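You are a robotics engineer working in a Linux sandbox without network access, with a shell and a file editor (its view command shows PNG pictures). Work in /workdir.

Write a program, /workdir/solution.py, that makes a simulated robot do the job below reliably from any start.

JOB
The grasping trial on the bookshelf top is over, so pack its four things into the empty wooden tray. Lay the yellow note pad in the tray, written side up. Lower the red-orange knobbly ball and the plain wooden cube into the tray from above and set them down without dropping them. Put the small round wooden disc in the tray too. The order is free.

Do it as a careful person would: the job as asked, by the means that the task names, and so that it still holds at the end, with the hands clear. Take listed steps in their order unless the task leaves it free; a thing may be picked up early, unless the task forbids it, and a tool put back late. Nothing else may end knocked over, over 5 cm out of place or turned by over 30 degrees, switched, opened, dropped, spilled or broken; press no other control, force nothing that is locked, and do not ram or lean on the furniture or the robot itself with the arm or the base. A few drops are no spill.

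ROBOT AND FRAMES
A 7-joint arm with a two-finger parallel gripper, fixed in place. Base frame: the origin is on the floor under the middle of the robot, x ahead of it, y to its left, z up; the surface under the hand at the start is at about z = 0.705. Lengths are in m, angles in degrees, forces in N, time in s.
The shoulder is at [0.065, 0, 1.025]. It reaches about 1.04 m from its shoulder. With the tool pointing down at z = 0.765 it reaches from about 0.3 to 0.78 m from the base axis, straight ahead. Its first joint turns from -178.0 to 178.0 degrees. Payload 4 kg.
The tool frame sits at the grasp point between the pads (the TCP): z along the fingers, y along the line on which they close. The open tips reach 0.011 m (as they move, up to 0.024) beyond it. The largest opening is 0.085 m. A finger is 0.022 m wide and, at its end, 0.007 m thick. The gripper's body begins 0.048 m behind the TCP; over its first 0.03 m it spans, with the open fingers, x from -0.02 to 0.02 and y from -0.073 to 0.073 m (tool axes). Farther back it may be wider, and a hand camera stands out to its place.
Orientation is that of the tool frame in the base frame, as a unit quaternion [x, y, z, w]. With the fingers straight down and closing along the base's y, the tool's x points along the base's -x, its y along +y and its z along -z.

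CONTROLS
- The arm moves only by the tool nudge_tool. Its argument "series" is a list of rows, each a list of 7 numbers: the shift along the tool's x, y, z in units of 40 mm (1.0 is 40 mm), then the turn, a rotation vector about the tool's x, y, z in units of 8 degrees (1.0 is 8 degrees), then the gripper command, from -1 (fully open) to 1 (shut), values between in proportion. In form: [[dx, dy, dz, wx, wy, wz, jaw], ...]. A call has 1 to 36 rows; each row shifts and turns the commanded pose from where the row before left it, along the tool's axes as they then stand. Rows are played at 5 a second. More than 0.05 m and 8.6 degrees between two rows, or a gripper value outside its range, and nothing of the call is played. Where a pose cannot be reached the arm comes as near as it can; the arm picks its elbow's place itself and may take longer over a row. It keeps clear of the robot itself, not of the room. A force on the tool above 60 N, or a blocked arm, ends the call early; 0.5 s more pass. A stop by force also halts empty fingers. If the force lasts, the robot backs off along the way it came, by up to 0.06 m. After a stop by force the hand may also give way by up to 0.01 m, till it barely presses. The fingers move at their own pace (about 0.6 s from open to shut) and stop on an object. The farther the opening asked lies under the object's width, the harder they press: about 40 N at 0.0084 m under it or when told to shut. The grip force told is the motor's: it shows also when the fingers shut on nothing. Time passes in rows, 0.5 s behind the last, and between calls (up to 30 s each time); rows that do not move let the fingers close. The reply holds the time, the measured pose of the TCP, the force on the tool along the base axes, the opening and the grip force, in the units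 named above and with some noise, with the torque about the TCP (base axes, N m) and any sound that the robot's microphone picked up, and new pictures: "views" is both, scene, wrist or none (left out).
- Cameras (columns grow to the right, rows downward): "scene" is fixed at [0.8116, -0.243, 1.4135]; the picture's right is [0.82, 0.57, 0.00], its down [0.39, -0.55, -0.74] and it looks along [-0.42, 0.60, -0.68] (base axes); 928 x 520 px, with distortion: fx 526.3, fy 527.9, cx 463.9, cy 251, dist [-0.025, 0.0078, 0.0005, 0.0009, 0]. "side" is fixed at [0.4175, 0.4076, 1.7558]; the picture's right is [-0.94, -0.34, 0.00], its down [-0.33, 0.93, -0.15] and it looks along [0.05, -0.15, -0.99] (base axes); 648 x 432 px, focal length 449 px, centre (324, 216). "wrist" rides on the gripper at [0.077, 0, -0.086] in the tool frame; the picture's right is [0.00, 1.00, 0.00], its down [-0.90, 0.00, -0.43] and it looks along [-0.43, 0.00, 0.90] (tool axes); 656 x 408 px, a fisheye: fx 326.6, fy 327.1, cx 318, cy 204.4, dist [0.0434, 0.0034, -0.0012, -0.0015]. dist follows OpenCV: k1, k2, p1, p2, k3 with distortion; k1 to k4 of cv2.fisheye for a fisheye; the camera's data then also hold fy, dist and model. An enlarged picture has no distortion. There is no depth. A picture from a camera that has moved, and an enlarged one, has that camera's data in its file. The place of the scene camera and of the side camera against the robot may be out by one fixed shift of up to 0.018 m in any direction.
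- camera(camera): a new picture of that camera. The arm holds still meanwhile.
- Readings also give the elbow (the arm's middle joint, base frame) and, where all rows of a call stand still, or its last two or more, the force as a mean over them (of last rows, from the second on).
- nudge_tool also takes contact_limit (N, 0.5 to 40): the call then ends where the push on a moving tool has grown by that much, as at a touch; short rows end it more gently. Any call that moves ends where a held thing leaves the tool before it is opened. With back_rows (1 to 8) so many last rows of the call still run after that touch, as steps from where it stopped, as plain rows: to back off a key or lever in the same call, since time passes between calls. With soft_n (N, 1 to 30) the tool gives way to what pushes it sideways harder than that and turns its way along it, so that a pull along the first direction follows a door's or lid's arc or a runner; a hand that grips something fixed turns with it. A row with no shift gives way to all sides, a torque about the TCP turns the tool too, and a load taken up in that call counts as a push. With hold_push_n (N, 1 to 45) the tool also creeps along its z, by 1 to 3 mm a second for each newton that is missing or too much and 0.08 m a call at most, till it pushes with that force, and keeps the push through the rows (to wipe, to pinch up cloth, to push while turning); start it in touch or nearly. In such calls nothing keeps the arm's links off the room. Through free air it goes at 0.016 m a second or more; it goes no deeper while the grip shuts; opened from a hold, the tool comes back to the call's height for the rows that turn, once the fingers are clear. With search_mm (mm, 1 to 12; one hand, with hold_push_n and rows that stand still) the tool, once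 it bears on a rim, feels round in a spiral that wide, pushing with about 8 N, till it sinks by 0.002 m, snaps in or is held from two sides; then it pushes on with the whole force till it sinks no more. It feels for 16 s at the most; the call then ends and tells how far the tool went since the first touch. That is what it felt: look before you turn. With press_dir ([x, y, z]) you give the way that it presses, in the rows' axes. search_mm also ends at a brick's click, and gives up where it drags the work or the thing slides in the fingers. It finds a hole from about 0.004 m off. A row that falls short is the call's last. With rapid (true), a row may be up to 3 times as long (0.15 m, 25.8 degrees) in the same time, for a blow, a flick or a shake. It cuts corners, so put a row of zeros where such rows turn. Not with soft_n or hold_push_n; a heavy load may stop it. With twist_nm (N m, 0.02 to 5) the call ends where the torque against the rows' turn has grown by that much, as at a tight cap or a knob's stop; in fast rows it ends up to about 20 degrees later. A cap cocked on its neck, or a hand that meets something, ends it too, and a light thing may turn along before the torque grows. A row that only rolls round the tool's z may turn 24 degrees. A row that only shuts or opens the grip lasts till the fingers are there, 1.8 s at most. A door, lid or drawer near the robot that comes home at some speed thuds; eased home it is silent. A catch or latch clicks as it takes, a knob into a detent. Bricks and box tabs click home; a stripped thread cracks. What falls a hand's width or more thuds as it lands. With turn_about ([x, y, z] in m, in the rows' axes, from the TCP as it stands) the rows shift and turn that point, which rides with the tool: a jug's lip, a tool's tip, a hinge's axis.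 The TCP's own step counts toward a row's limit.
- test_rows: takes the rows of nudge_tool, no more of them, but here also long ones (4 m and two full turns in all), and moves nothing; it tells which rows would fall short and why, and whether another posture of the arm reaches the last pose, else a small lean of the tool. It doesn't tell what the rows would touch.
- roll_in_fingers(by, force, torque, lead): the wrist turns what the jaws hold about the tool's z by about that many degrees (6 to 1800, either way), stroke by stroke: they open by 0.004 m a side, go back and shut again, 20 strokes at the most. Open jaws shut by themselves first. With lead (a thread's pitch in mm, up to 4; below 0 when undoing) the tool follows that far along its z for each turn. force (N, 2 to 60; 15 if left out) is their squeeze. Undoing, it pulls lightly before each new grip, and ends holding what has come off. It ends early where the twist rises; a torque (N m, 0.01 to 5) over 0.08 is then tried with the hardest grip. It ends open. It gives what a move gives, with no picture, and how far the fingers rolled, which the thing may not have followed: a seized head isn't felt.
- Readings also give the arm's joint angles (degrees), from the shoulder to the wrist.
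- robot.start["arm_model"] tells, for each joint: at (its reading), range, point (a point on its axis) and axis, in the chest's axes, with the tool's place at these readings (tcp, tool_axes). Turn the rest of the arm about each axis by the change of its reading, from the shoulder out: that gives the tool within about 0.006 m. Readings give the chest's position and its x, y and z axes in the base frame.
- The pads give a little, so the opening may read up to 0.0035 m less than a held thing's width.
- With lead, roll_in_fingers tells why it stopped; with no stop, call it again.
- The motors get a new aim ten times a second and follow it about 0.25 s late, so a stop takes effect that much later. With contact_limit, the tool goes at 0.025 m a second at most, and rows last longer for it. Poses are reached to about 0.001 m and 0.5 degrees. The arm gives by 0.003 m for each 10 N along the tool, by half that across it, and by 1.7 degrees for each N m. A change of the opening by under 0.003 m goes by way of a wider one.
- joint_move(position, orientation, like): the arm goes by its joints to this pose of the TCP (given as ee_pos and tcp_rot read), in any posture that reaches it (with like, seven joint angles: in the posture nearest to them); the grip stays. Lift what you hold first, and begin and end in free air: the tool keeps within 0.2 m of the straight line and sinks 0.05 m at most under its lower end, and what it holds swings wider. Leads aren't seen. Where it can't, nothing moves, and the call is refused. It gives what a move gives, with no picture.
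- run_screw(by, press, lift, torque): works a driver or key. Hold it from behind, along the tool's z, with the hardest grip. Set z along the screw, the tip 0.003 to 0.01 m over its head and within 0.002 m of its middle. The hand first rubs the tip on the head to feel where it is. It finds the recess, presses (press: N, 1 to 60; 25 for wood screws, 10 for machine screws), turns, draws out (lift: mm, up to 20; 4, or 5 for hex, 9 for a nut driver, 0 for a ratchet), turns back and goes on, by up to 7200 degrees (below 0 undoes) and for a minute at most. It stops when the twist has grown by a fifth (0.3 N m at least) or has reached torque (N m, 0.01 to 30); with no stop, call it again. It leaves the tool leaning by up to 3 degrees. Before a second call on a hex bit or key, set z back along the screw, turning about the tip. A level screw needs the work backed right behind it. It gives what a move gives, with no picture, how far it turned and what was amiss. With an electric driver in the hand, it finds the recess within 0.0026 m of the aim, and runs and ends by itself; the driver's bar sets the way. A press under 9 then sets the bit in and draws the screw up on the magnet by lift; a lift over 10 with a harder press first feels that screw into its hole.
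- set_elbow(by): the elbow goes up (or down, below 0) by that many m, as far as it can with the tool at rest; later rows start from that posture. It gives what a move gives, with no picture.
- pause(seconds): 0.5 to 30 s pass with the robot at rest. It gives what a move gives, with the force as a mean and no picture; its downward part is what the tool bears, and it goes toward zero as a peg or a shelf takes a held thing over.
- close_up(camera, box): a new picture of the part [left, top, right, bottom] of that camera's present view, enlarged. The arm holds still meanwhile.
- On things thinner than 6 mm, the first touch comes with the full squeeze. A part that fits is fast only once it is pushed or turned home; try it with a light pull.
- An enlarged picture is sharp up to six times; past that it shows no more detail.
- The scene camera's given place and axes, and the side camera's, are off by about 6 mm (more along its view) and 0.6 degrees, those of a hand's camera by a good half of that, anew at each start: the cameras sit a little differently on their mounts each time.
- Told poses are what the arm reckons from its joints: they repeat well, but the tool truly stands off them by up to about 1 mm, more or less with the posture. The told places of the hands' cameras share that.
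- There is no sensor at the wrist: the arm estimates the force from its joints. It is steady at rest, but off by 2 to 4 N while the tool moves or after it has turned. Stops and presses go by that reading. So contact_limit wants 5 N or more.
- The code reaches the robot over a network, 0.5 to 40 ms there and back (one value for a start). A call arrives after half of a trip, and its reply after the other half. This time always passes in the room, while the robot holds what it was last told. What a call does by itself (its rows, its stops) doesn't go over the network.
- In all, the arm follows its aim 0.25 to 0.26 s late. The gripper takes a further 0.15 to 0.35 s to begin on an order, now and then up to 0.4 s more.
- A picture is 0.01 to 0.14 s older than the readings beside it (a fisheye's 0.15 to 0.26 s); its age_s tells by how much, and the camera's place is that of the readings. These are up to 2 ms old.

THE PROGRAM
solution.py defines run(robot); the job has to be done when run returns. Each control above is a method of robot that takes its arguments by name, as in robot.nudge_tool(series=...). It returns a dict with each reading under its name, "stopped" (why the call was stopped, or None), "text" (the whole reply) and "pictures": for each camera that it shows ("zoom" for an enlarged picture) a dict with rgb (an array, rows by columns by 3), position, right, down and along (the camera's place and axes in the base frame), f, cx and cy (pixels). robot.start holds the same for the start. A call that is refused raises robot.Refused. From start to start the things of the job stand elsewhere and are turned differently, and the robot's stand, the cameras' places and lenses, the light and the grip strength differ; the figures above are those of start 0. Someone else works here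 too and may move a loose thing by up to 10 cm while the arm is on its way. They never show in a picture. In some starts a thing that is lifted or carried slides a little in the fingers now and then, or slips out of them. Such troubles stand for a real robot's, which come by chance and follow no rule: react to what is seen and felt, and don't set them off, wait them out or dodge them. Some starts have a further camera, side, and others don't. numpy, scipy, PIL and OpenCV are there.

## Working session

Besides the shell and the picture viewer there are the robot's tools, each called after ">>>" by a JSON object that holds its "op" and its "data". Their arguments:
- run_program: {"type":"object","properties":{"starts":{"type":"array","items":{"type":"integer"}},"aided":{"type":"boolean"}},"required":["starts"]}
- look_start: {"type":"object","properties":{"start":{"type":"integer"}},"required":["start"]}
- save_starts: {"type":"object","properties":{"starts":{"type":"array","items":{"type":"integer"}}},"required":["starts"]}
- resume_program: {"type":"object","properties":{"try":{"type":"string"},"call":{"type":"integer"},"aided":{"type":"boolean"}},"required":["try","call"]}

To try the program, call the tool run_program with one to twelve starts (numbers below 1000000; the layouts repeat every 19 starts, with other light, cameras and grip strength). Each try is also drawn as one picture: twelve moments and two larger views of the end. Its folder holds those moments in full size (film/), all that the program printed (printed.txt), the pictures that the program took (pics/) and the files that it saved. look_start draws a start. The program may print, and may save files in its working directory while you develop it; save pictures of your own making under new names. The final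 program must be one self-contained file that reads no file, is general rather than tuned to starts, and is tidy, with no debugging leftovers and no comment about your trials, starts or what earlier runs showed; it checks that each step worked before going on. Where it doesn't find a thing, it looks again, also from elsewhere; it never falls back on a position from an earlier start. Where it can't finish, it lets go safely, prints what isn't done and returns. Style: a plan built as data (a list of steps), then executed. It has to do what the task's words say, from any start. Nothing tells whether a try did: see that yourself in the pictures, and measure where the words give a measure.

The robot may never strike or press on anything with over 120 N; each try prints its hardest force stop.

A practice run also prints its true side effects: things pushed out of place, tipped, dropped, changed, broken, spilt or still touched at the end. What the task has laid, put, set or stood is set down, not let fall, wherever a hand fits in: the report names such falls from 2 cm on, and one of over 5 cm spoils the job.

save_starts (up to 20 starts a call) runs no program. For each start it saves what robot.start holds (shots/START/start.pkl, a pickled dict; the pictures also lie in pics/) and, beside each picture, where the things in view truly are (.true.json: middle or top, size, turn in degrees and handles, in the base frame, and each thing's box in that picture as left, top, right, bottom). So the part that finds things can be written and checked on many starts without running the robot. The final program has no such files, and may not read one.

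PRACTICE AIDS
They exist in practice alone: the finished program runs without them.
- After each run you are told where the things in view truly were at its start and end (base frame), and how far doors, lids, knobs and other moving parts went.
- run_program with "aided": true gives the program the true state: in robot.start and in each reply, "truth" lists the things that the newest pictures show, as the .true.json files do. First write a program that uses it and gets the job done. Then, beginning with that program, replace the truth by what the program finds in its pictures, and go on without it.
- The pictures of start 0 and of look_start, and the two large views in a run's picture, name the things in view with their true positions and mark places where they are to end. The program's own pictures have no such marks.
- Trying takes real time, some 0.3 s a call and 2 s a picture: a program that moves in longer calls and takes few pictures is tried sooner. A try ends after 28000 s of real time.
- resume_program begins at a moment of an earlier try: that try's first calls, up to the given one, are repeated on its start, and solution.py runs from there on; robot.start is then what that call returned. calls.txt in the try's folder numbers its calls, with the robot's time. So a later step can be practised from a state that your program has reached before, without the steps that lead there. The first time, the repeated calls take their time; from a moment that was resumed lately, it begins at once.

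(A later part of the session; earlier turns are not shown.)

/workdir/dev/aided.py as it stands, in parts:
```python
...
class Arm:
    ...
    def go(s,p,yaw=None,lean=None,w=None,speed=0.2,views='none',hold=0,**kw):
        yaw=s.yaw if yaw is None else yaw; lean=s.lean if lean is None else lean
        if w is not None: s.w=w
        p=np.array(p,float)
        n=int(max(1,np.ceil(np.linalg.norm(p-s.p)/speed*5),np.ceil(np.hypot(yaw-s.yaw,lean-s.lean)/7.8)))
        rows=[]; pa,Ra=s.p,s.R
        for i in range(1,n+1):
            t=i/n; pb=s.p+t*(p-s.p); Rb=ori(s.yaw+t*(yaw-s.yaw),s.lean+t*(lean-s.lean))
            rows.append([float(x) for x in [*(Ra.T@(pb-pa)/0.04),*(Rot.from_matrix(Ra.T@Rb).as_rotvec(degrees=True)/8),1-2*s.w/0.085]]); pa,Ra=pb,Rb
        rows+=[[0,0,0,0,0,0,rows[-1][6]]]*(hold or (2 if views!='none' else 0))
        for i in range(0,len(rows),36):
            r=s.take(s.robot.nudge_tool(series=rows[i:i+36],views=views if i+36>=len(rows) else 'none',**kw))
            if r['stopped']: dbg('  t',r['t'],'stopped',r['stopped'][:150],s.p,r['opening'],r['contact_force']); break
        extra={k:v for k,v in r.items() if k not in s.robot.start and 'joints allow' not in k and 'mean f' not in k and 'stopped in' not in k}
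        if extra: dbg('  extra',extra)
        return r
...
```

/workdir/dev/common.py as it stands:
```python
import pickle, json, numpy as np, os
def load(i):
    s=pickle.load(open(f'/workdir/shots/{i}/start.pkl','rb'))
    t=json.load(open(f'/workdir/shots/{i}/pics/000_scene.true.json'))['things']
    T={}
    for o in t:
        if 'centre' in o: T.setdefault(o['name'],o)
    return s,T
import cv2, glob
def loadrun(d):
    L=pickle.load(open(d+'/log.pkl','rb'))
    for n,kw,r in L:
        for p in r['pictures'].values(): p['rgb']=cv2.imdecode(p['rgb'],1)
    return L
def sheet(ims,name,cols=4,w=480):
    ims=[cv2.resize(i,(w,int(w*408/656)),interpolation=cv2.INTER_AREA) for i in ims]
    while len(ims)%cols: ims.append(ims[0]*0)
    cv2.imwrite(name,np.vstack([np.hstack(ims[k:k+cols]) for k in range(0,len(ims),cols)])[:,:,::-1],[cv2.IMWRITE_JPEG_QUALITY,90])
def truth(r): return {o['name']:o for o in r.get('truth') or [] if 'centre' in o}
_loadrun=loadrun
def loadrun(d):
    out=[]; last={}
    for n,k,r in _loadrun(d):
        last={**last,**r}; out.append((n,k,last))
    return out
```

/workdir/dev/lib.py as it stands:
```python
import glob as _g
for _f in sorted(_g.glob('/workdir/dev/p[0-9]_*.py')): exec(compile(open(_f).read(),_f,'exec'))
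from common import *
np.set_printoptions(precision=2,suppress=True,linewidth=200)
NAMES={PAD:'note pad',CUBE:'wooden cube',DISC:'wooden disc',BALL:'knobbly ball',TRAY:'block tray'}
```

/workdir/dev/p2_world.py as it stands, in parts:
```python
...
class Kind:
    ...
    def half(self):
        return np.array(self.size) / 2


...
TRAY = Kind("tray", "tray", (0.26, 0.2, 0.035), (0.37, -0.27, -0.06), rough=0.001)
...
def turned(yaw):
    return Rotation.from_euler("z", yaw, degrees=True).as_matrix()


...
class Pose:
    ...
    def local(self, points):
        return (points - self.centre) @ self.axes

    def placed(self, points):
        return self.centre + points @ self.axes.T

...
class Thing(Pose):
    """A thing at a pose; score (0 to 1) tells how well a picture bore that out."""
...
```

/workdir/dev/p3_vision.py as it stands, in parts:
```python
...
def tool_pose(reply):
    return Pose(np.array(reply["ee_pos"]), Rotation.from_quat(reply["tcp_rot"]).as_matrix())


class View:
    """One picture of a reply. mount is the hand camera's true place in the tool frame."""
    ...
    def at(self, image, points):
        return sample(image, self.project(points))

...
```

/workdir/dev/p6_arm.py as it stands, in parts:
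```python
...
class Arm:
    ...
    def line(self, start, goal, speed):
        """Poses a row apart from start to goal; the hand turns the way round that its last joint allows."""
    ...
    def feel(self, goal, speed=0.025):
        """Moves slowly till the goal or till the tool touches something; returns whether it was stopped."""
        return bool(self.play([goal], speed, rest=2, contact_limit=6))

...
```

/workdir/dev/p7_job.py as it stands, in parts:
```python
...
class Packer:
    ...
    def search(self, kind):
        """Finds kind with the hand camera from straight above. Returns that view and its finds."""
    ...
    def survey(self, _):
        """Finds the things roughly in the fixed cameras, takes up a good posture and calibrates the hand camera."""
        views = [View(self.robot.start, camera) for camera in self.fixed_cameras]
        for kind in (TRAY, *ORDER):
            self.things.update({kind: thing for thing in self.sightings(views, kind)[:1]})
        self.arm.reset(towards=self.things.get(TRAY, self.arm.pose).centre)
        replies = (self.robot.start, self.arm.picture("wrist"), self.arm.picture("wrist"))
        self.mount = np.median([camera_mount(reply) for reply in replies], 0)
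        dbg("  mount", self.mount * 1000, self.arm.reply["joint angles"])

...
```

View /workdir/dev/v1.jpg

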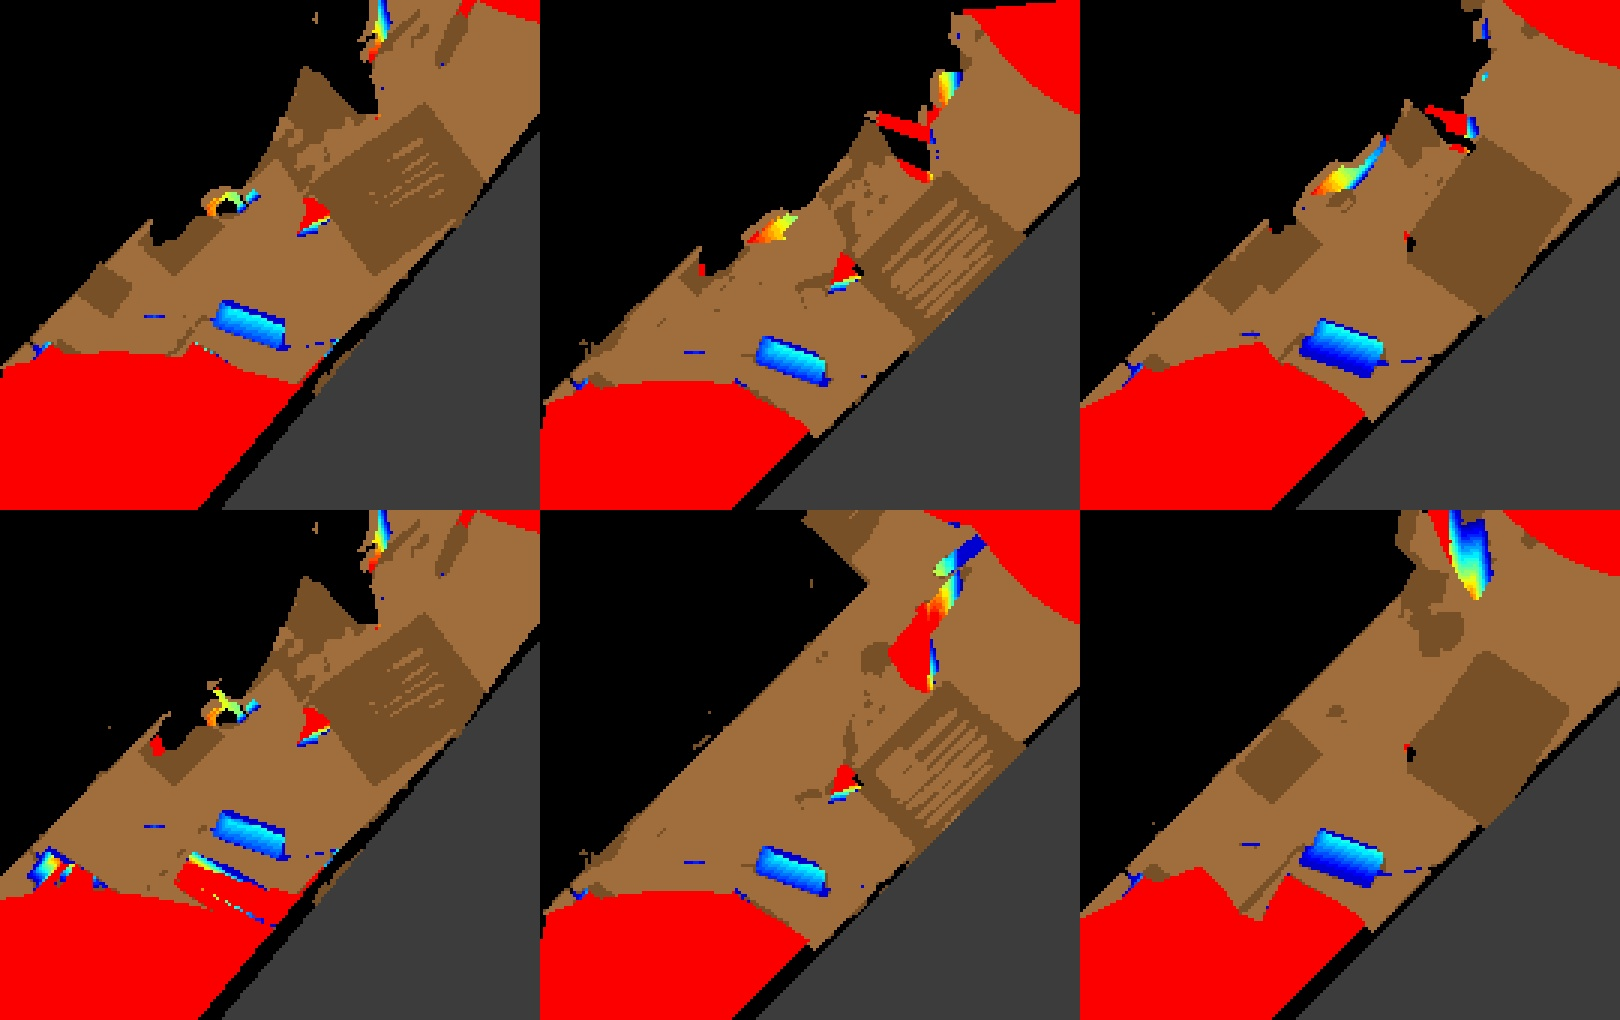

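>>> {"op": "run_program", "data": {"starts": [1,5,13,14,17,7], "aided": true}}

```text
start 1: the program ran to its end; ended at 162 s after 107 calls; force stops 0; side effects: none; picture: runs/009_start1/film.png
truly, at the start (base frame, m): note pad middle [0.556, 0.011, 0.71], turned 84.0 degrees; block tray top [0.403, 0.561, 0.71], turned -157.0 degrees; knobbly ball middle [0.242, 0.425, 0.736]; wooden cube middle [0.431, 0.252, 0.73], turned -168.0 degrees; wooden disc middle [0.539, 0.362, 0.716], turned -125.0 degrees; block tray middle [0.403, 0.561, 0.722], turned -157.0 degrees; axis sketch middle [0.481, 0.124, 0.705], its own corners [[0.394, 0.137, 0.705], [0.496, 0.038, 0.705], [0.567, 0.111, 0.705], [0.466, 0.21, 0.705]], 100% lying open; joystick middle [0.73, -0.11, 0.793], turned to -0.0 degrees (shut -20.0, open 20.0); barrel plug middle [0.643, 0.066, 0.71], turned -94.0 degrees; adapter lead middle [0.647, 0.137, 0.71]; controller power button middle [0.757, -0.039, 0.751], slid to -0.0 (shut 0.0, open 0.002); controller auto button middle [0.773, -0.05, 0.751], slid to -0.0 (shut 0.0, open 0.002); joystick controller middle [0.753, -0.078, 0.734], turned -36.0 degrees; controller zero button middle [0.789, -0.062, 0.751], slid to -0.0 (shut 0.0, open 0.002)
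truly, at the end (base frame, m): note pad middle [0.369, 0.503, 0.716], turned -158.0 degrees; block tray top [0.403, 0.561, 0.71], turned -157.0 degrees; knobbly ball middle [0.429, 0.604, 0.742]; wooden cube middle [0.461, 0.541, 0.736], turned -68.0 degrees; wooden disc middle [0.338, 0.58, 0.722], turned -72.0 degrees; block tray middle [0.403, 0.561, 0.722], turned -157.0 degrees; square peg middle [0.124, 0.541, 0.742], turned -55.0 degrees; square peg middle [0.046, 0.576, 0.742], turned -25.0 degrees; board marker middle [0.502, 0.683, 1.217], turned 45.0 degrees; board marker middle [0.633, 0.569, 1.217], turned -135.0 degrees; marker cap middle [0.637, 0.531, 1.217], turned 45.0 degrees; power adapter middle [0.661, 0.26, 0.716], turned -19.0 degrees; marker cap middle [0.669, 0.533, 1.217], turned -135.0 degrees; power adapter cord middle [0.691, 0.478, 0.584]; board marker middle [0.678, 0.49, 1.217], turned 45.0 degrees; axis sketch middle [0.481, 0.124, 0.705], its own corners [[0.394, 0.137, 0.705], [0.496, 0.038, 0.705], [0.567, 0.111, 0.705], [0.466, 0.21, 0.705]], 100% lying open
truly, parts that move: joystick turns from -20 (shut) to 20 (open) degrees: -0 at the start, -0 to -0 on the way, -0 at the end; controller power button slides from 0 (shut) to 2 (open) mm: -0 at the start, -0 to -0 on the way, -0 at the end; controller auto button slides from 0 (shut) to 2 (open) mm: -0 at the start, -0 to -0 on the way, -0 at the end; controller zero button slides from 0 (shut) to 2 (open) mm: -0 at the start, -0 to -0 on the way, -0 at the end; supply power button slides from 0 (shut) to 2 (open) mm: -0 at the start, -0 to -0 on the way, -0 at the end
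cpu 26.8

start 5: the program ran to its end; ended at 178 s after 116 calls; force stops 0; side effects: none; picture: runs/009_start5/film.png
truly, at the start (base frame, m): note pad middle [0.549, 0.099, 0.71], turned -43.0 degrees; block tray top [0.425, 0.6, 0.71], turned 145.0 degrees; knobbly ball middle [0.242, 0.495, 0.736]; wooden cube middle [0.174, 0.464, 0.73], turned -100.0 degrees; wooden disc middle [0.387, 0.309, 0.716], turned 16.0 degrees; block tray middle [0.425, 0.6, 0.722], turned 145.0 degrees; square peg middle [0.04, 0.695, 0.742], turned -55.0 degrees; square peg middle [-0.038, 0.73, 0.742], turned -25.0 degrees
truly, at the end (base frame, m): note pad middle [0.446, 0.536, 0.716], turned -35.0 degrees; block tray top [0.425, 0.6, 0.71], turned 145.0 degrees; knobbly ball middle [0.392, 0.658, 0.742]; wooden cube middle [0.454, 0.624, 0.736], turned -5.0 degrees; wooden disc middle [0.359, 0.596, 0.722], turned 41.0 degrees; block tray middle [0.425, 0.6, 0.722], turned 145.0 degrees; power adapter middle [0.661, 0.331, 0.716], turned -19.0 degrees; axis sketch middle [0.481, 0.195, 0.705], its own corners [[0.394, 0.207, 0.705], [0.496, 0.109, 0.705], [0.567, 0.182, 0.705], [0.466, 0.281, 0.705]], 100% lying open; square peg middle [0.04, 0.695, 0.742], turned -55.0 degrees; marker cap middle [0.637, 0.602, 1.217], turned 45.0 degrees; board marker middle [0.633, 0.64, 1.217], turned -135.0 degrees; power adapter cord middle [0.691, 0.549, 0.584]; book middle [0.468, 0.258, 0.568], turned -50.0 degrees; marker cap middle [0.669, 0.604, 1.217], turned -135.0 degrees; board marker middle [0.678, 0.561, 1.217], turned 45.0 degrees; power adapter plug middle [0.685, 0.641, 0.56], turned -45.0 degrees
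truly, parts that move: supply power button slides from 0 (shut) to 2 (open) mm: -0 at the start, -0 to -0 on the way, -0 at the end; joystick turns from -20 (shut) to 20 (open) degrees: -0 at the start, -0 to -0 on the way, -0 at the end; controller power button slides from 0 (shut) to 2 (open) mm: -0 at the start, -0 to -0 on the way, -0 at the end; controller auto button slides from 0 (shut) to 2 (open) mm: -0 at the start, -0 to -0 on the way, -0 at the end; controller zero button slides from 0 (shut) to 2 (open) mm: -0 at the start, -0 to -0 on the way, -0 at the end
TROUBLE set_down wooden cube 119.0 it did not come down on the tray's floor
cpu 30.3

start 13: the program ran to its end; ended at 176 s after 107 calls; force stops 0; side effects: none; picture: runs/009_start13/film.png
truly, at the start (base frame, m): note pad middle [0.641, 0.068, 0.71], turned 164.0 degrees; block tray top [0.421, 0.648, 0.71], turned 43.0 degrees; knobbly ball middle [0.277, 0.531, 0.736]; wooden cube middle [0.31, 0.436, 0.73], turned -85.0 degrees; wooden disc middle [0.393, 0.338, 0.716], turned -79.0 degrees; block tray middle [0.421, 0.648, 0.722], turned 43.0 degrees; square peg middle [0.047, 0.759, 0.742], turned -55.0 degrees; square peg middle [-0.03, 0.794, 0.742], turned -25.0 degrees
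truly, at the end (base frame, m): note pad middle [0.411, 0.584, 0.716], turned -47.0 degrees; block tray top [0.421, 0.648, 0.71], turned 42.0 degrees; knobbly ball middle [0.409, 0.676, 0.742]; wooden cube middle [0.48, 0.664, 0.736], turned -138.0 degrees; wooden disc middle [0.354, 0.644, 0.722], turned -22.0 degrees; block tray middle [0.421, 0.648, 0.722], turned 42.0 degrees; book middle [0.312, 0.494, 0.573], turned -45.0 degrees; book middle [0.315, 0.496, 0.556], turned -45.0 degrees; book middle [0.308, 0.491, 0.533], turned -46.0 degrees; book middle [0.306, 0.487, 0.505], turned -44.0 degrees; square peg middle [0.047, 0.759, 0.742], turned -55.0 degrees; axis sketch middle [0.516, 0.23, 0.705], its own corners [[0.43, 0.243, 0.705], [0.531, 0.144, 0.705], [0.602, 0.217, 0.705], [0.501, 0.316, 0.705]], 100% lying open; power adapter middle [0.696, 0.367, 0.716], turned -19.0 degrees; book middle [0.308, 0.489, 0.484], turned -45.0 degrees; marker cap middle [0.672, 0.637, 1.217], turned 45.0 degrees; board marker middle [0.669, 0.675, 1.217], turned -135.0 degrees
truly, parts that move: joystick turns from -20 (shut) to 20 (open) degrees: -0 at the start, -0 to -0 on the way, -0 at the end; controller power button slides from 0 (shut) to 2 (open) mm: -0 at the start, -0 to -0 on the way, -0 at the end; controller auto button slides from 0 (shut) to 2 (open) mm: -0 at the start, -0 to -0 on the way, -0 at the end; controller zero button slides from 0 (shut) to 2 (open) mm: -0 at the start, -0 to -0 on the way, -0 at the end; supply power button slides from 0 (shut) to 2 (open) mm: -0 at the start, -0 to -0 on the way, -0 at the end
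cpu 32.3

start 14: the program ran to its end; ended at 169 s after 105 calls; force stops 0; side effects: none; picture: runs/009_start14/film.png
truly, at the start (base frame, m): note pad middle [0.619, -0.033, 0.71], turned -159.0 degrees; block tray top [0.373, 0.587, 0.71], turned 45.0 degrees; knobbly ball middle [0.242, 0.425, 0.736]; wooden cube middle [0.174, 0.448, 0.73], turned -104.0 degrees; wooden disc middle [0.425, 0.325, 0.716], turned 171.0 degrees; block tray middle [0.373, 0.587, 0.722], turned 45.0 degrees; axis sketch middle [0.481, 0.124, 0.705], its own corners [[0.394, 0.137, 0.705], [0.496, 0.038, 0.705], [0.567, 0.111, 0.705], [0.466, 0.21, 0.705]], 100% lying open; adapter lead middle [0.647, 0.137, 0.71]; power adapter middle [0.661, 0.261, 0.716], turned -19.0 degrees; barrel plug middle [0.643, 0.066, 0.71], turned -94.0 degrees; power supply box middle [0.765, 0.186, 0.731], turned -33.0 degrees; controller power button middle [0.757, -0.038, 0.751], slid to -0.0 (shut 0.0, open 0.002); joystick middle [0.73, -0.11, 0.793], turned to -0.0 degrees (shut -20.0, open 20.0)
truly, at the end (base frame, m): note pad middle [0.366, 0.522, 0.716], turned -45.0 degrees; block tray top [0.373, 0.587, 0.71], turned 45.0 degrees; knobbly ball middle [0.382, 0.646, 0.742]; wooden cube middle [0.438, 0.593, 0.736], turned -165.0 degrees; wooden disc middle [0.308, 0.581, 0.722], turned -129.0 degrees; block tray middle [0.373, 0.587, 0.722], turned 45.0 degrees; square peg middle [0.027, 0.536, 0.742], turned -55.0 degrees; board marker middle [0.502, 0.683, 1.217], turned 45.0 degrees; marker cap middle [0.46, 0.725, 1.217], turned 45.0 degrees; board marker middle [0.633, 0.569, 1.217], turned -135.0 degrees; square peg middle [-0.051, 0.571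, 0.742], turned -25.0 degrees; marker cap middle [0.637, 0.532, 1.217], turned 45.0 degrees
truly, parts that move: controller power button slides from 0 (shut) to 2 (open) mm: -0 at the start, -0 to -0 on the way, -0 at the end; joystick turns from -20 (shut) to 20 (open) degrees: -0 at the start, -0 to -0 on the way, -0 at the end; controller auto button slides from 0 (shut) to 2 (open) mm: -0 at the start, -0 to -0 on the way, -0 at the end; controller zero button slides from 0 (shut) to 2 (open) mm: -0 at the start, -0 to -0 on the way, -0 at the end; supply power button slides from 0 (shut) to 2 (open) mm: -0 at the start, -0 to -0 on the way, -0 at the end
cpu 25.2

start 17: the program ran to its end; ended at 162 s after 107 calls; force stops 0; side effects: none; picture: runs/009_start17/film.png
truly, at the start (base frame, m): note pad middle [0.539, 0.047, 0.71], turned 124.0 degrees; block tray top [0.395, 0.551, 0.71], turned -45.0 degrees; knobbly ball middle [0.207, 0.46, 0.736]; wooden cube middle [0.165, 0.398, 0.73], turned -121.0 degrees; wooden disc middle [0.391, 0.248, 0.716], turned -92.0 degrees; block tray middle [0.395, 0.551, 0.722], turned -45.0 degrees; axis sketch middle [0.445, 0.159, 0.705], its own corners [[0.359, 0.172, 0.705], [0.46, 0.073, 0.705], [0.532, 0.146, 0.705], [0.43, 0.245, 0.705]], 100% lying open; adapter lead middle [0.612, 0.172, 0.71]; barrel plug middle [0.608, 0.101, 0.71], turned -94.0 degrees; power adapter middle [0.625, 0.296, 0.716], turned -19.0 degrees; power supply box middle [0.729, 0.222, 0.731], turned -33.0 degrees; controller power button middle [0.721, -0.003, 0.751], slid to -0.0 (shut 0.0, open 0.002); joystick middle [0.694, -0.074, 0.793], turned to -0.0 degrees (shut -20.0, open 20.0); controller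 auto button middle [0.737, -0.015, 0.751], slid to -0.0 (shut 0.0, open 0.002); controller zero button middle [0.754, -0.026, 0.751], slid to -0.0 (shut 0.0, open 0.002); joystick controller middle [0.718, -0.042, 0.734], turned -36.0 degrees
truly, at the end (base frame, m): note pad middle [0.403, 0.485, 0.716], turned 135.0 degrees; block tray top [0.395, 0.551, 0.71], turned -45.0 degrees; knobbly ball middle [0.381, 0.613, 0.742]; wooden cube middle [0.455, 0.535, 0.736], turned -135.0 degrees; wooden disc middle [0.33, 0.561, 0.722], turned -62.0 degrees; block tray middle [0.395, 0.551, 0.722], turned -45.0 degrees; square peg middle [0.095, 0.569, 0.742], turned -55.0 degrees; power adapter middle [0.625, 0.296, 0.716], turned -19.0 degrees; square peg middle [0.017, 0.605, 0.742], turned -25.0 degrees; board marker middle [0.467, 0.719, 1.217], turned 45.0 degrees; axis sketch middle [0.445, 0.159, 0.705], its own corners [[0.359, 0.172, 0.705], [0.46, 0.073, 0.705], [0.532, 0.146, 0.705], [0.43, 0.245, 0.705]], 100% lying open; marker cap middle [0.601, 0.567, 1.217], turned 45.0 degrees; board marker middle [0.598, 0.604, 1.217], turned -135.0 degrees; marker cap middle [0.425, 0.76, 1.217], turned 45.0 degrees; book middle [0.235, 0.417, 0.505], turned -44.0 degrees; power adapter cord middle [0.656, 0.513, 0.584]
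truly, parts that move: controller power button slides from 0 (shut) to 2 (open) mm: -0 at the start, -0 to -0 on the way, -0 at the end; joystick turns from -20 (shut) to 20 (open) degrees: -0 at the start, -0 to -0 on the way, -0 at the end; controller auto button slides from 0 (shut) to 2 (open) mm: -0 at the start, -0 to -0 on the way, -0 at the end; controller zero button slides from 0 (shut) to 2 (open) mm: -0 at the start, -0 to -0 on the way, -0 at the end; supply power button slides from 0 (shut) to 2 (open) mm: -0 at the start, -0 to -0 on the way, -0 at the end
cpu 26.5

start 7: the program ran to its end; ended at 191 s after 120 calls; force stops 0; side effects: none; picture: runs/009_start7/film.png
truly, at the start (base frame, m): note pad middle [0.588, -0.004, 0.71], turned 173.0 degrees; block tray top [0.433, 0.556, 0.71], turned 118.0 degrees; knobbly ball middle [0.242, 0.425, 0.736]; wooden cube middle [0.328, 0.264, 0.73], turned 144.0 degrees; wooden disc middle [0.54, 0.359, 0.716], turned -89.0 degrees; block tray middle [0.433, 0.556, 0.722], turned 118.0 degrees; axis sketch middle [0.481, 0.124, 0.705], its own corners [[0.394, 0.137, 0.705], [0.496, 0.038, 0.705], [0.567, 0.111, 0.705], [0.466, 0.21, 0.705]], 100% lying open; book middle [0.276, 0.388, 0.573], turned -45.0 degrees
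truly, at the end (base frame, m): note pad middle [0.422, 0.491, 0.716], turned -153.0 degrees; block tray top [0.433, 0.556, 0.71], turned 118.0 degrees; knobbly ball middle [0.434, 0.616, 0.742]; wooden cube middle [0.495, 0.528, 0.736], turned 88.0 degrees; wooden disc middle [0.373, 0.584, 0.722], turned -61.0 degrees; block tray middle [0.433, 0.556, 0.722], turned 118.0 degrees; book middle [0.276, 0.388, 0.573], turned -45.0 degrees; board marker middle [0.502, 0.683, 1.217], turned 45.0 degrees; marker cap middle [0.461, 0.724, 1.217], turned 45.0 degrees; power adapter middle [0.661, 0.26, 0.716], turned -19.0 degrees; book middle [0.273, 0.385, 0.533], turned -46.0 degrees; power adapter cord middle [0.691, 0.478, 0.584]; board marker middle [0.678, 0.49, 1.217], turned 45.0 degrees; book middle [0.271, 0.381, 0.505], turned -44.0 degrees; power adapter plug middle [0.686, 0.57, 0.56], turned -45.0 degrees; axis sketch middle [0.481, 0.124, 0.705], its own corners [[0.394, 0.137, 0.705], [0.496, 0.038, 0.705], [0.567, 0.111, 0.705], [0.466, 0.21, 0.705]], 100% lying open
truly, parts that move: joystick turns from -20 (shut) to 20 (open) degrees: -0 at the start, -0 to -0 on the way, -0 at the end; controller power button slides from 0 (shut) to 2 (open) mm: -0 at the start, -0 to -0 on the way, -0 at the end; controller auto button slides from 0 (shut) to 2 (open) mm: -0 at the start, -0 to -0 on the way, -0 at the end; controller zero button slides from 0 (shut) to 2 (open) mm: -0 at the start, -0 to -0 on the way, -0 at the end; supply power button slides from 0 (shut) to 2 (open) mm: -0 at the start, -0 to -0 on the way, -0 at the end
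TROUBLE grasp note pad 30.0 it has moved
cpu 30.6
```

```bash
cd /workdir/dev; cat > ev.py <<'E'
from lib import *
import sys
for d in sys.argv[1:]:
    L=pickle.load(open(d+'/log.pkl','rb')); last={}; rel={}; cur={}; out=[]
    for i,(n,k,r) in enumerate(L):
        cur={**cur,**r}
        if r.get('stopped') and 'contact' not in r['stopped'] and 'touch' not in r['stopped']: out.append(f"#{i} {cur['t']} STOP {r['stopped'][:70]}")
        if not r['pictures']: continue
        tool=tool_pose(cur)
        for name,o in truth(r).items():
            if name not in NAMES.values(): 
                if name in last and np.linalg.norm(last[name]-o['centre'])>0.003: out.append(f"#{i} {cur['t']} {name} moved {((o['centre']-last[name])*1000).round()}")
                last[name]=np.array(o['centre']); continue
            c=np.array(o['centre']); loc=tool.local(c); held=cur['gripper_force']>5 and np.linalg.norm(loc)<0.045
            if held:
                if name in rel and np.linalg.norm(loc-rel[name])>0.002: out.append(f"#{i} {cur['t']} {name} slid {((loc-rel[name])*1000).round()} {({k:v for k,v in o.items() if 'tilt' in k or 'tip' in k})}")
                rel[name]=loc
            else:
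                rel.pop(name,None)
                if name in last and np.linalg.norm(c-last[name])>0.003: out.append(f"#{i} {cur['t']} {name} moved {((c-last[name])*1000).round()}")
            last[name]=c
    print(d.split('/')[-1], '; '.join(out))
E
python3 ev.py ../runs/009_*; cat > sc.py <<'E'
import re,sys,collections,numpy as np
S=collections.defaultdict(list)
for d in sys.argv[1:]:
    kind=None
    for l in open(d+'/dbg.txt'):
        w=l.split()
        if not l.startswith(' '):
            if w[0]!='TROUBLE': kind=w[-2]
            continue
        if w[0] in('stage','tray','sight','height'): S[w[0],kind].append(float(w[-1]))
        if w[0] in('grasp','place'): S[w[0],kind].append(float(w[-1])*1000)
        if w[0]=='hold': S['hold',kind].append(float(w[-3])); S['slide',kind].append(float(w[-1])*1000)
        if w[0]=='down': S['down',kind].append(float(w[2])*1000)
for k in sorted(S): print(k,len(S[k]),np.percentile(S[k],[0,5,25,50,75,95,100]).round(3))
E
python3 sc.py ../runs/009_*; grep -B14 -A12 TROUBLE ../runs/009_start5/dbg.txt | cut -c1-200
```

```text
009_start1 #25 48.4 STOP stopped in row 10: the force on the tool changed by as much as was ask; #30 55.2 board marker moved [ 45. -79.   0.]; #34 60.8 board marker moved [-45.  79.   0.]; #50 82.9 STOP stopped in row 10: the force on the tool changed by as much as was ask; #55 88.9 board marker moved [ 45. -79.   0.]; #59 95.1 square peg moved [ 78. -35.   0.]; #61 97.8 square peg moved [-78.  35.   0.]; #61 97.8 marker cap moved [-32.  -2.   0.]; #63 101.3 square peg moved [ 78. -35.   0.]; #73 114.5 square peg moved [-78.  35.   0.]; #77 121.1 STOP stopped in row 10: the force on the tool changed by as much as was ask; #82 127.7 marker cap moved [32.  2.  0.]; #98 148.9 board marker moved [-176.  193.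    0.]; #102 155.7 STOP stopped in row 10: the force on the tool changed by as much as was ask; #107 161.9 board marker moved [ 176. -193.    0.]
009_start13 #5 12.2 book moved [ 176. -193.   15.]; #5 12.2 square peg moved [ 77. -35.   0.]; #9 20.6 book moved [ 16.  25. -47.]; #21 41.4 book moved [  3. -30.  67.]; #24 49.4 book moved [-16.   6. -36.]; #25 52.0 STOP stopped in row 9: the force on the tool changed by as much as was aske; #26 52.0 book moved [ 13.  24. -31.]; #30 59.8 book moved [-192.  166.  -17.]; #34 65.7 book moved [ 0.  2. 49.]; #36 68.6 book moved [ 179. -192.   -1.]; #38 71.7 book moved [-179.  192.    1.]; #40 74.8 book moved [ -2.  -4. -28.]; #42 77.0 book moved [  2.   2. -21.]; #46 81.0 book moved [ 0.  2. 49.]; #48 85.1 book moved [ 176. -193.   15.]; #48 85.1 square peg moved [-77.  35.   0.]; #52 92.3 STOP stopped in row 10: the force on the tool changed by as much as was ask; #57 98.8 book moved [-176.  191.  -64.]; #57 98.8 square peg moved [ 77. -35.   0.]; #61 104.0 book moved [ 179. -190.   48.]; #63 107.7 book moved [ 13.  24. -31.]; #73 121.7 book moved [-192.  166.  -17.]; #76 127.7 book moved [ 176. -191.   64.]; #77 130.5 STOP stopped in row 10: the force on the tool changed by as much as was ask; #82 136.4 book moved [-176.  191.  -64.]; #86 141.4 square peg moved [-77.  35.   0.]; #88 144.6 book moved [ 195. -196.   84.]; #90 146.4 book moved [-16.   6. -36.]; #90 146.4 square peg moved [ 77. -35.   0.]; #92 149.8 book moved [ 13.  24. -31.]; #94 151.4 book moved [-13. -24.  31.]; #98 161.4 book moved [-179.  190.  -48.]; #101 167.6 book moved [ 195. -196.   84.]; #102 170.2 STOP stopped in row 10: the force on the tool changed by as much as was ask; #103 170.2 block tray slid [ 3.  1. -9.] {'tilt': 0}; #103 170.2 book moved [-19.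   5. -20.]; #107 175.8 book moved [-176.  191.  -64.]
009_start14 #9 24.1 board marker moved [ 45. -79.   0.]; #21 45.1 board marker moved [-45.  79.   0.]; #25 55.7 STOP stopped in row 10: the force on the tool changed by as much as was ask; #50 91.1 STOP stopped in row 9: the force on the tool changed by as much as was aske; #71 121.2 square peg moved [ 78. -35.   0.]; #75 128.8 STOP stopped in row 9: the force on the tool changed by as much as was aske; #80 134.7 square peg moved [-78.  35.   0.]; #96 155.9 marker cap moved [-177.  193.    0.]; #96 155.9 board marker moved [-131.  114.    0.]; #100 162.6 STOP stopped in row 10: the force on the tool changed by as much as was ask; #105 168.7 board marker moved [ 131. -114.    0.]; #105 168.7 marker cap moved [ 177. -193.    0.]
009_start17 #5 15.1 book moved [-178.  189.  -43.]; #9 22.9 book moved [ 181. -188.   27.]; #15 31.9 book moved [17. -7. 36.]; #21 41.3 square peg moved [ 78. -36.   0.]; #21 41.3 book moved [-17.   7. -36.]; #25 48.0 STOP stopped in row 9: the force on the tool changed by as much as was aske; #30 53.6 square peg moved [-78.  36.   0.]; #30 53.6 marker cap moved [-209.  192.    0.]; #30 53.6 book moved [-181.  188.  -27.]; #34 59.4 book moved [ 181. -188.   27.]; #36 62.1 book moved [-181.  188.  -27.]; #36 62.1 square peg moved [ 78. -36.   0.]; #38 65.3 book moved [  2.   2. -21.]; #48 78.8 square peg moved [-78.  36.   0.]; #48 78.8 book moved [ 176. -191.   64.]; #51 82.9 book moved [  3.   1. -16.]; #52 85.5 STOP stopped in row 9: the force on the tool changed by as much as was aske; #57 91.1 book moved [-181.  188.  -27.]; #61 96.8 book moved [  2.   2. -21.]; #63 99.9 book moved [ 179. -190.   48.]; #73 114.9 square peg moved [ 78. -36.   0.]; #73 114.9 marker cap moved [ 176. -193.    0.];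 #73 114.9 book moved [-181.  188.  -27.]; #76 121.5 book moved [ 181. -188.   27.]; #77 124.2 STOP stopped in row 10: the force on the tool changed by as much as was ask; #82 129.7 square peg moved [-78.  36.   0.]; #82 129.7 marker cap moved [-176.  193.    0.]; #82 129.7 book moved [-181.  188.  -27.]; #86 135.0 book moved [  2.   2. -21.]; #88 137.9 book moved [ 179. -190.   48.]; #98 150.0 book moved [-179.  190.  -48.]; #98 150.0 board marker moved [-131.  115.    0.]; #101 154.0 book moved [ 179. -190.   48.]; #102 156.5 STOP stopped in row 9: the force on the tool changed by as much as was aske; #107 162.4 board marker moved [ 131. -115.    0.]; #107 162.4 book moved [-181.  188.  -27.]
009_start5 #5 13.2 square peg moved [ 78. -35.   0.]; #13 27.6 book moved [ 328. -352.  -78.]; #21 38.6 book moved [-328.  352.   78.]; #25 45.4 STOP stopped in row 10: the force on the tool changed by as much as was ask; #46 72.5 square peg moved [-78.  35.   0.]; #50 81.3 STOP stopped in row 9: the force on the tool changed by as much as was aske; #55 86.8 square peg moved [ 78. -35.   0.]; #59 92.4 square peg moved [-78.  35.   0.]; #75 119.0 STOP stopped in row 4: the force on the tool changed by as much as was aske; #78 121.9 square peg moved [ 78. -35.   0.]; #86 137.5 STOP stopped in row 11: the force on the tool changed by as much as was ask; #95 148.9 square peg moved [-78.  35.   0.]; #111 171.9 STOP stopped in row 10: the force on the tool changed by as much as was ask; #116 178.2 square peg moved [ 78. -35.   0.]
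009_start7 #2 12.0 book moved [ -3.  -3. -40.]; #5 14.5 book moved [ -2.  -4. -28.]; #9 22.6 book moved [ 5.  7. 68.]; #13 30.0 note pad moved [ 58. -37.   0.]; #16 35.9 book moved [ -5.  -7. -68.]; #22 46.8 book moved [ 194. -164.   -4.]; #34 66.7 book moved [-17. -25.  47.]; #37 72.7 book moved [  4.   1. -16.]; #38 75.1 STOP stopped in row 9: the force on the tool changed by as much as was aske; #43 81.3 book moved [-181.  188.  -27.]; #47 87.0 book moved [ 181. -188.   27.]; #49 89.7 book moved [ 13.  24. -31.]; #59 102.3 book moved [-192.  166.  -17.]; #62 106.3 book moved [ 195. -196.   84.]; #63 109.0 STOP stopped in row 10: the force on the tool changed by as much as was ask; #68 114.3 book moved [-197.  194.  -63.]; #74 123.0 book moved [  2.   2. -21.]; #86 139.5 book moved [ 175. -191.   64.]; #89 143.9 book moved [ 17.  25. -47.]; #90 146.2 STOP stopped in row 8: the force on the tool changed by as much as was aske; #95 152.6 book moved [-194.  164.    4.]; #99 158.0 book moved [  2.   2. -21.]; #99 158.0 square peg moved [-78.  35.   0.]; #101 160.8 book moved [ 179. -190.   48.]; #105 165.9 book moved [ 13.  24. -31.]; #109 170.7 book moved [-17. -25.  47.]; #111 174.7 book moved [-175.  193.  -15.]; #114 182.0 book moved [  0.  -2. -49.]; #115 184.5 STOP stopped in row 10: the force on the tool changed by as much as was ask; #120 191.1 book moved [-2. -2. 21.]
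('down', 'ball') 6 [0.4   0.625 1.4   2.4   3.625 5.225 5.7  ]
('down', 'cube') 7 [ 0.2   0.2   0.35  0.7   1.75  8.68 11.2 ]
('down', 'disc') 6 [0.2   0.225 0.325 0.4   0.4   0.475 0.5  ]
('down', 'pad') 6 [0.4   0.475 0.725 0.85  0.975 1.    1.   ]
('grasp', 'ball') 6 [19.3   20.125 28.075 46.15  55.675 62.725 64.2  ]
('grasp', 'cube') 6 [ 17.5    19.425  25.35   35.2    77.525 106.575 112.6  ]
('grasp', 'disc') 6 [16.3   19.65  30.675 42.95  61.15  88.4   96.5  ]
('grasp', 'pad') 7 [21.   25.68 39.9  43.5  68.05 73.31 74.  ]
('height', 'ball') 6 [0.055 0.056 0.059 0.06  0.06  0.117 0.136]
('height', 'cube') 7 [0.055 0.055 0.055 0.082 0.102 0.105 0.106]
('height', 'disc') 6 [0.055 0.055 0.055 0.055 0.062 0.097 0.108]
('height', 'pad') 6 [0.055 0.055 0.059 0.088 0.14  0.152 0.152]
('hold', 'ball') 24 [0.95  0.95  0.98  0.985 0.99  0.99  0.99 ]
('hold', 'cube') 29 [0.46  0.576 0.73  0.78  0.82  0.856 0.89 ]
('hold', 'disc') 24 [0.76  0.773 0.818 0.88  0.895 0.92  0.93 ]
('hold', 'pad') 24 [0.91  0.913 0.948 0.96  0.96  0.97  0.97 ]
('place', 'ball') 18 [ 6.1    6.1    9.1   10.85  11.075 12.2   12.2  ]
('place', 'cube') 21 [ 7.3  7.3  9.1 11.3 13.2 15.9 15.9]
('place', 'disc') 18 [12.  12.  14.2 15.9 16.3 17.  17. ]
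('place', 'pad') 18 [ 9.1  9.1  9.3  9.6  9.9 10.2 10.2]
('sight', 'ball') 6 [0.94  0.942 0.955 0.975 0.98  0.98  0.98 ]
('sight', 'cube') 6 [0.77  0.78  0.82  0.85  0.857 0.905 0.92 ]
('sight', 'disc') 6 [0.82  0.822 0.835 0.85  0.865 0.878 0.88 ]
('sight', 'pad') 6 [0.95  0.95  0.952 0.96  0.968 0.97  0.97 ]
('slide', 'ball') 24 [0.2   0.315 0.775 1.15  1.825 2.67  3.7  ]
('slide', 'cube') 29 [0.4  0.4  0.6  1.1  1.2  1.74 4.8 ]
('slide', 'disc') 24 [0.2   0.3   0.375 0.5   0.7   1.155 1.4  ]
('slide', 'pad') 24 [0.2 0.2 0.3 0.4 0.5 0.6 0.7]
('stage', 'ball') 18 [0.96 0.96 0.97 0.98 0.98 0.98 0.98]
('stage', 'cube') 18 [0.76  0.811 0.852 0.875 0.898 0.932 0.94 ]
('stage', 'disc') 18 [0.74  0.774 0.802 0.815 0.827 0.851 0.86 ]
('stage', 'pad') 20 [0.17  0.902 0.958 0.96  0.97  0.97  0.98 ]
('tray', 'ball') 12 [0.68  0.691 0.722 0.8   0.842 0.894 0.91 ]
('tray', 'cube') 14 [0.68  0.68  0.698 0.765 0.815 0.847 0.88 ]
('tray', 'disc') 12 [0.71  0.71  0.735 0.755 0.82  0.874 0.89 ]
('tray', 'pad') 12 [0.73  0.741 0.76  0.785 0.822 0.843 0.86 ]
  sight [-0.5  0.5  5.6] 6.5 0.85
carry wooden cube 104.1
  place [0.486  0.5929 0.7408] [0.4935 0.602  0.7225] 85 0.0132
  height 0.102
  hold 107.0 [-1.   0.1  6.2] 6.7 0.82 0.05 0.0007
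  place [0.486  0.5929 0.7408] [0.4935 0.602  0.7225] 85 0.0132
set_down wooden cube 111.5
  hold 111.5 [-1.3  0.   6.3] 5.9 0.77 0.05 0.0011
  tray [5.7 7.5 0. ] 0.74
  place [0.486  0.5929 0.7408] [0.4935 0.602  0.7225] 85 0.0132
  hold 117.5 [-1.1  0.2  6.3] 5.7 0.75 0.05 0.0011
  tray [0.1 3.3 0. ] 0.79
  hold 119.0 [-1.1  0.1  6.2] 5.8 0.74 0.05 0.0009
  down True 0.0112 [-0.0003  0.0004  0.0113]
TROUBLE it did not come down on the tray's floor
find_tray wooden cube 119.0
  hold 121.9 [-1.3  0.1  6.3] 6.5 0.81 0.05 0.0007
  look 121.9 [0.426 0.599] [('tray', [0.4263, 0.5994], 0.81), ('note pad', [0.4474, 0.5357], 0.82), ('wooden disc', [0.3601, 0.5957], 0.85)]
carry wooden cube 121.9
  place [0.4539 0.6231 0.7408] [0.4937 0.6018 0.7225] 85 0.0112
  height 0.055
  hold 126.3 [-1.1 -0.   6.1] 6.3 0.78 0.05 0.0006
  place [0.4539 0.6231 0.7408] [0.4937 0.6018 0.7225] 85 0.0112
set_down wooden cube 130.0
  hold 130.0 [-1.4  0.   5.9] 6.0 0.82 0.05 0.0011
  tray [5.8 8.3 0. ] 0.79
  place [0.4539 0.6231 0.7408] [0.4937 0.6018 0.7225] 85 0.0112
```

```bash
cd /workdir/dev; python3 - <<'E'
s=open('ev.py').read()
s=s.replace("'contact' not in r['stopped'] and 'touch' not in r['stopped']","'as much as was' not in r['stopped']")
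s=s.replace("if name in last and np.linalg.norm(last[name]-o['centre'])>0.003:","if name not in ('book','square peg','board marker','marker cap') and name in last and np.linalg.norm(last[name]-o['centre'])>0.003:")
s=s.replace("held=cur['gripper_force']>5 and","held=name!='block tray' and cur['gripper_force']>5 and")
s=s.replace("'; '.join(out))","'; '.join(out)[:900])")
open('ev.py','w').write(s)
E
python3 ev.py ../runs/009_*
cat > show.py <<'E'
from lib import *
import sys
L=loadrun(sys.argv[1]); a,b=map(float,sys.argv[2:4]); ims=[]
for i,(n,k,r) in enumerate(L):
    if a<=r['t']<=b:
        if n!='camera': print(i,r['t'],n,len(k.get('series',[])),k.get('contact_limit',''),r['ee_pos'],'F',r['contact_force'],'o',r['opening'],r['gripper_force'],np.round(r['joint angles']).astype(int),(r['stopped'] or '')[:60])
        for c,p in r['pictures'].items():
            im=p['rgb'].copy(); cv2.putText(im,f"{i} {r['t']}",(5,25),0,0.9,(255,255,0),2); ims.append(im)
sheet(ims,'v1.jpg',cols=min(4,len(ims)),w=420)
E
python3 show.py ../runs/009_start5 111 121; grep -h "look\b" ../runs/009_start5/dbg.txt | sed -n 7,10p
```

```text
009_start1 
009_start13 
009_start14 
009_start17 
009_start5 
009_start7 #13 30.0 note pad moved [ 58. -37.   0.]
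70 111.5 nudge_tool 18  [0.4859, 0.5936, 0.8365] F [-1.6, 0.1, 0.4] o 0.05 23.8 [51 69 -8 28  5 79 31] 
72 113.2 nudge_tool 3  [0.486, 0.5924, 0.8368] F [0.0, -0.8, 0.4] o 0.05 23.6 [51 69 -8 28  5 78 31] 
73 117.5 nudge_tool 19 6 [0.4855, 0.593, 0.7526] F [0.0, 1.1, -1.5] o 0.05 23.7 [51 73 -8 35  5 68 31] 
75 119.0 nudge_tool 12 6 [0.4857, 0.5933, 0.7521] F [-0.6, -0.3, 1.3] o 0.05 23.8 [51 73 -8 34  5 68 31] stopped in row 4: the force on the tool changed by as much a
  look 86.8 [0.426 0.6  ] [('tray', [0.4264, 0.5993], 0.83), ('note pad', [0.4468, 0.5349], 0.96), ('wooden disc', [0.3598, 0.5957], 0.89), ('knobbly ball', [0.244, 0.4943], 0.61)]
  look 89.0 [0.426 0.599] [('tray', [0.426, 0.5994], 0.83), ('note pad', [0.4465, 0.535], 0.96), ('wooden disc', [0.3595, 0.5959], 0.88), ('knobbly ball', [0.244, 0.4945], 0.57)]
  look 92.4 [0.175 0.464] [('note pad', [0.4348, 0.5166], 0.6), ('wooden cube', [0.1747, 0.4643], 0.98), ('knobbly ball', [0.2425, 0.4951], 0.97)]
  look 121.9 [0.426 0.599] [('tray', [0.4263, 0.5994], 0.81), ('note pad', [0.4474, 0.5357], 0.82), ('wooden disc', [0.3601, 0.5957], 0.85)]
```

View /workdir/dev/v1.jpg

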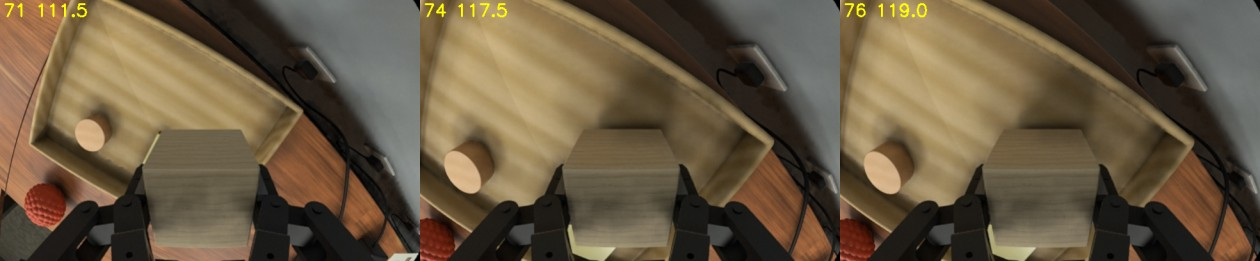

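```bash
cd /workdir/dev; cat > t_traygeo.py <<'E'
from lib import *
import glob,re
def mount_of(d):
    l=[l for l in open(d+'/dbg.txt') if 'mount' in l][0]
    return np.array(list(map(float,re.search(r'\[(.*?)\]',l).group(1).split())))/1000
if __name__=='__main__':
  # accumulate edge evidence in the (outward offset, height) cross-section of the wall
  us=np.arange(-0.02,0.0081,0.0005); zs=np.arange(-0.004,0.0441,0.0005); acc=np.zeros((len(zs),len(us))); cnt=acc.copy()
  for d in sorted(glob.glob('../runs/009_*')):
    L=loadrun(d); m=mount_of(d)
    for n,k,r in L[1:]:
        T=truth(r)
        if 'wrist' not in r['pictures'] or 'block tray' not in T or np.linalg.norm(np.array(r['ee_pos'])-T['block tray']['centre'])>0.25: continue
        tray=Thing(np.array([*T['block tray']['centre'][:2],0.7225]),turned(T['block tray']['yaw']),TRAY); v=View(r,'wrist',m)
        for ax in (0,1):
          for s in (-1,1):
            for a in np.linspace(-0.07,0.07,8):
                P=np.zeros((len(zs),len(us),3)); P[...,ax]=s*(TRAY.half[ax]+us); P[...,1-ax]=a; P[...,2]=zs[:,None]-0.0175
                W=tray.placed(P); o=v.at(v.open_sight,W); acc+=v.at(v.edges,W)*o; cnt+=o
  im=acc/cnt; im=(im-im.min())/(im.max()-im.min())
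  im=cv2.resize(cv2.applyColorMap(np.uint8(im[::-1]*255),cv2.COLORMAP_JET),None,fx=8,fy=8,interpolation=0)
  for u in (-0.01,0): x=int((u-us[0])/0.0005*8+4); cv2.line(im,(x,0),(x,999),(255,255,255))
  for z in (0,0.0055,0.035): y=int((zs[-1]-z)/0.0005*8+4); cv2.line(im,(0,y),(999,y),(255,255,255))
  cv2.imwrite('v1.jpg',im)
E
python3 t_traygeo.py
```

```text
(no output)
```

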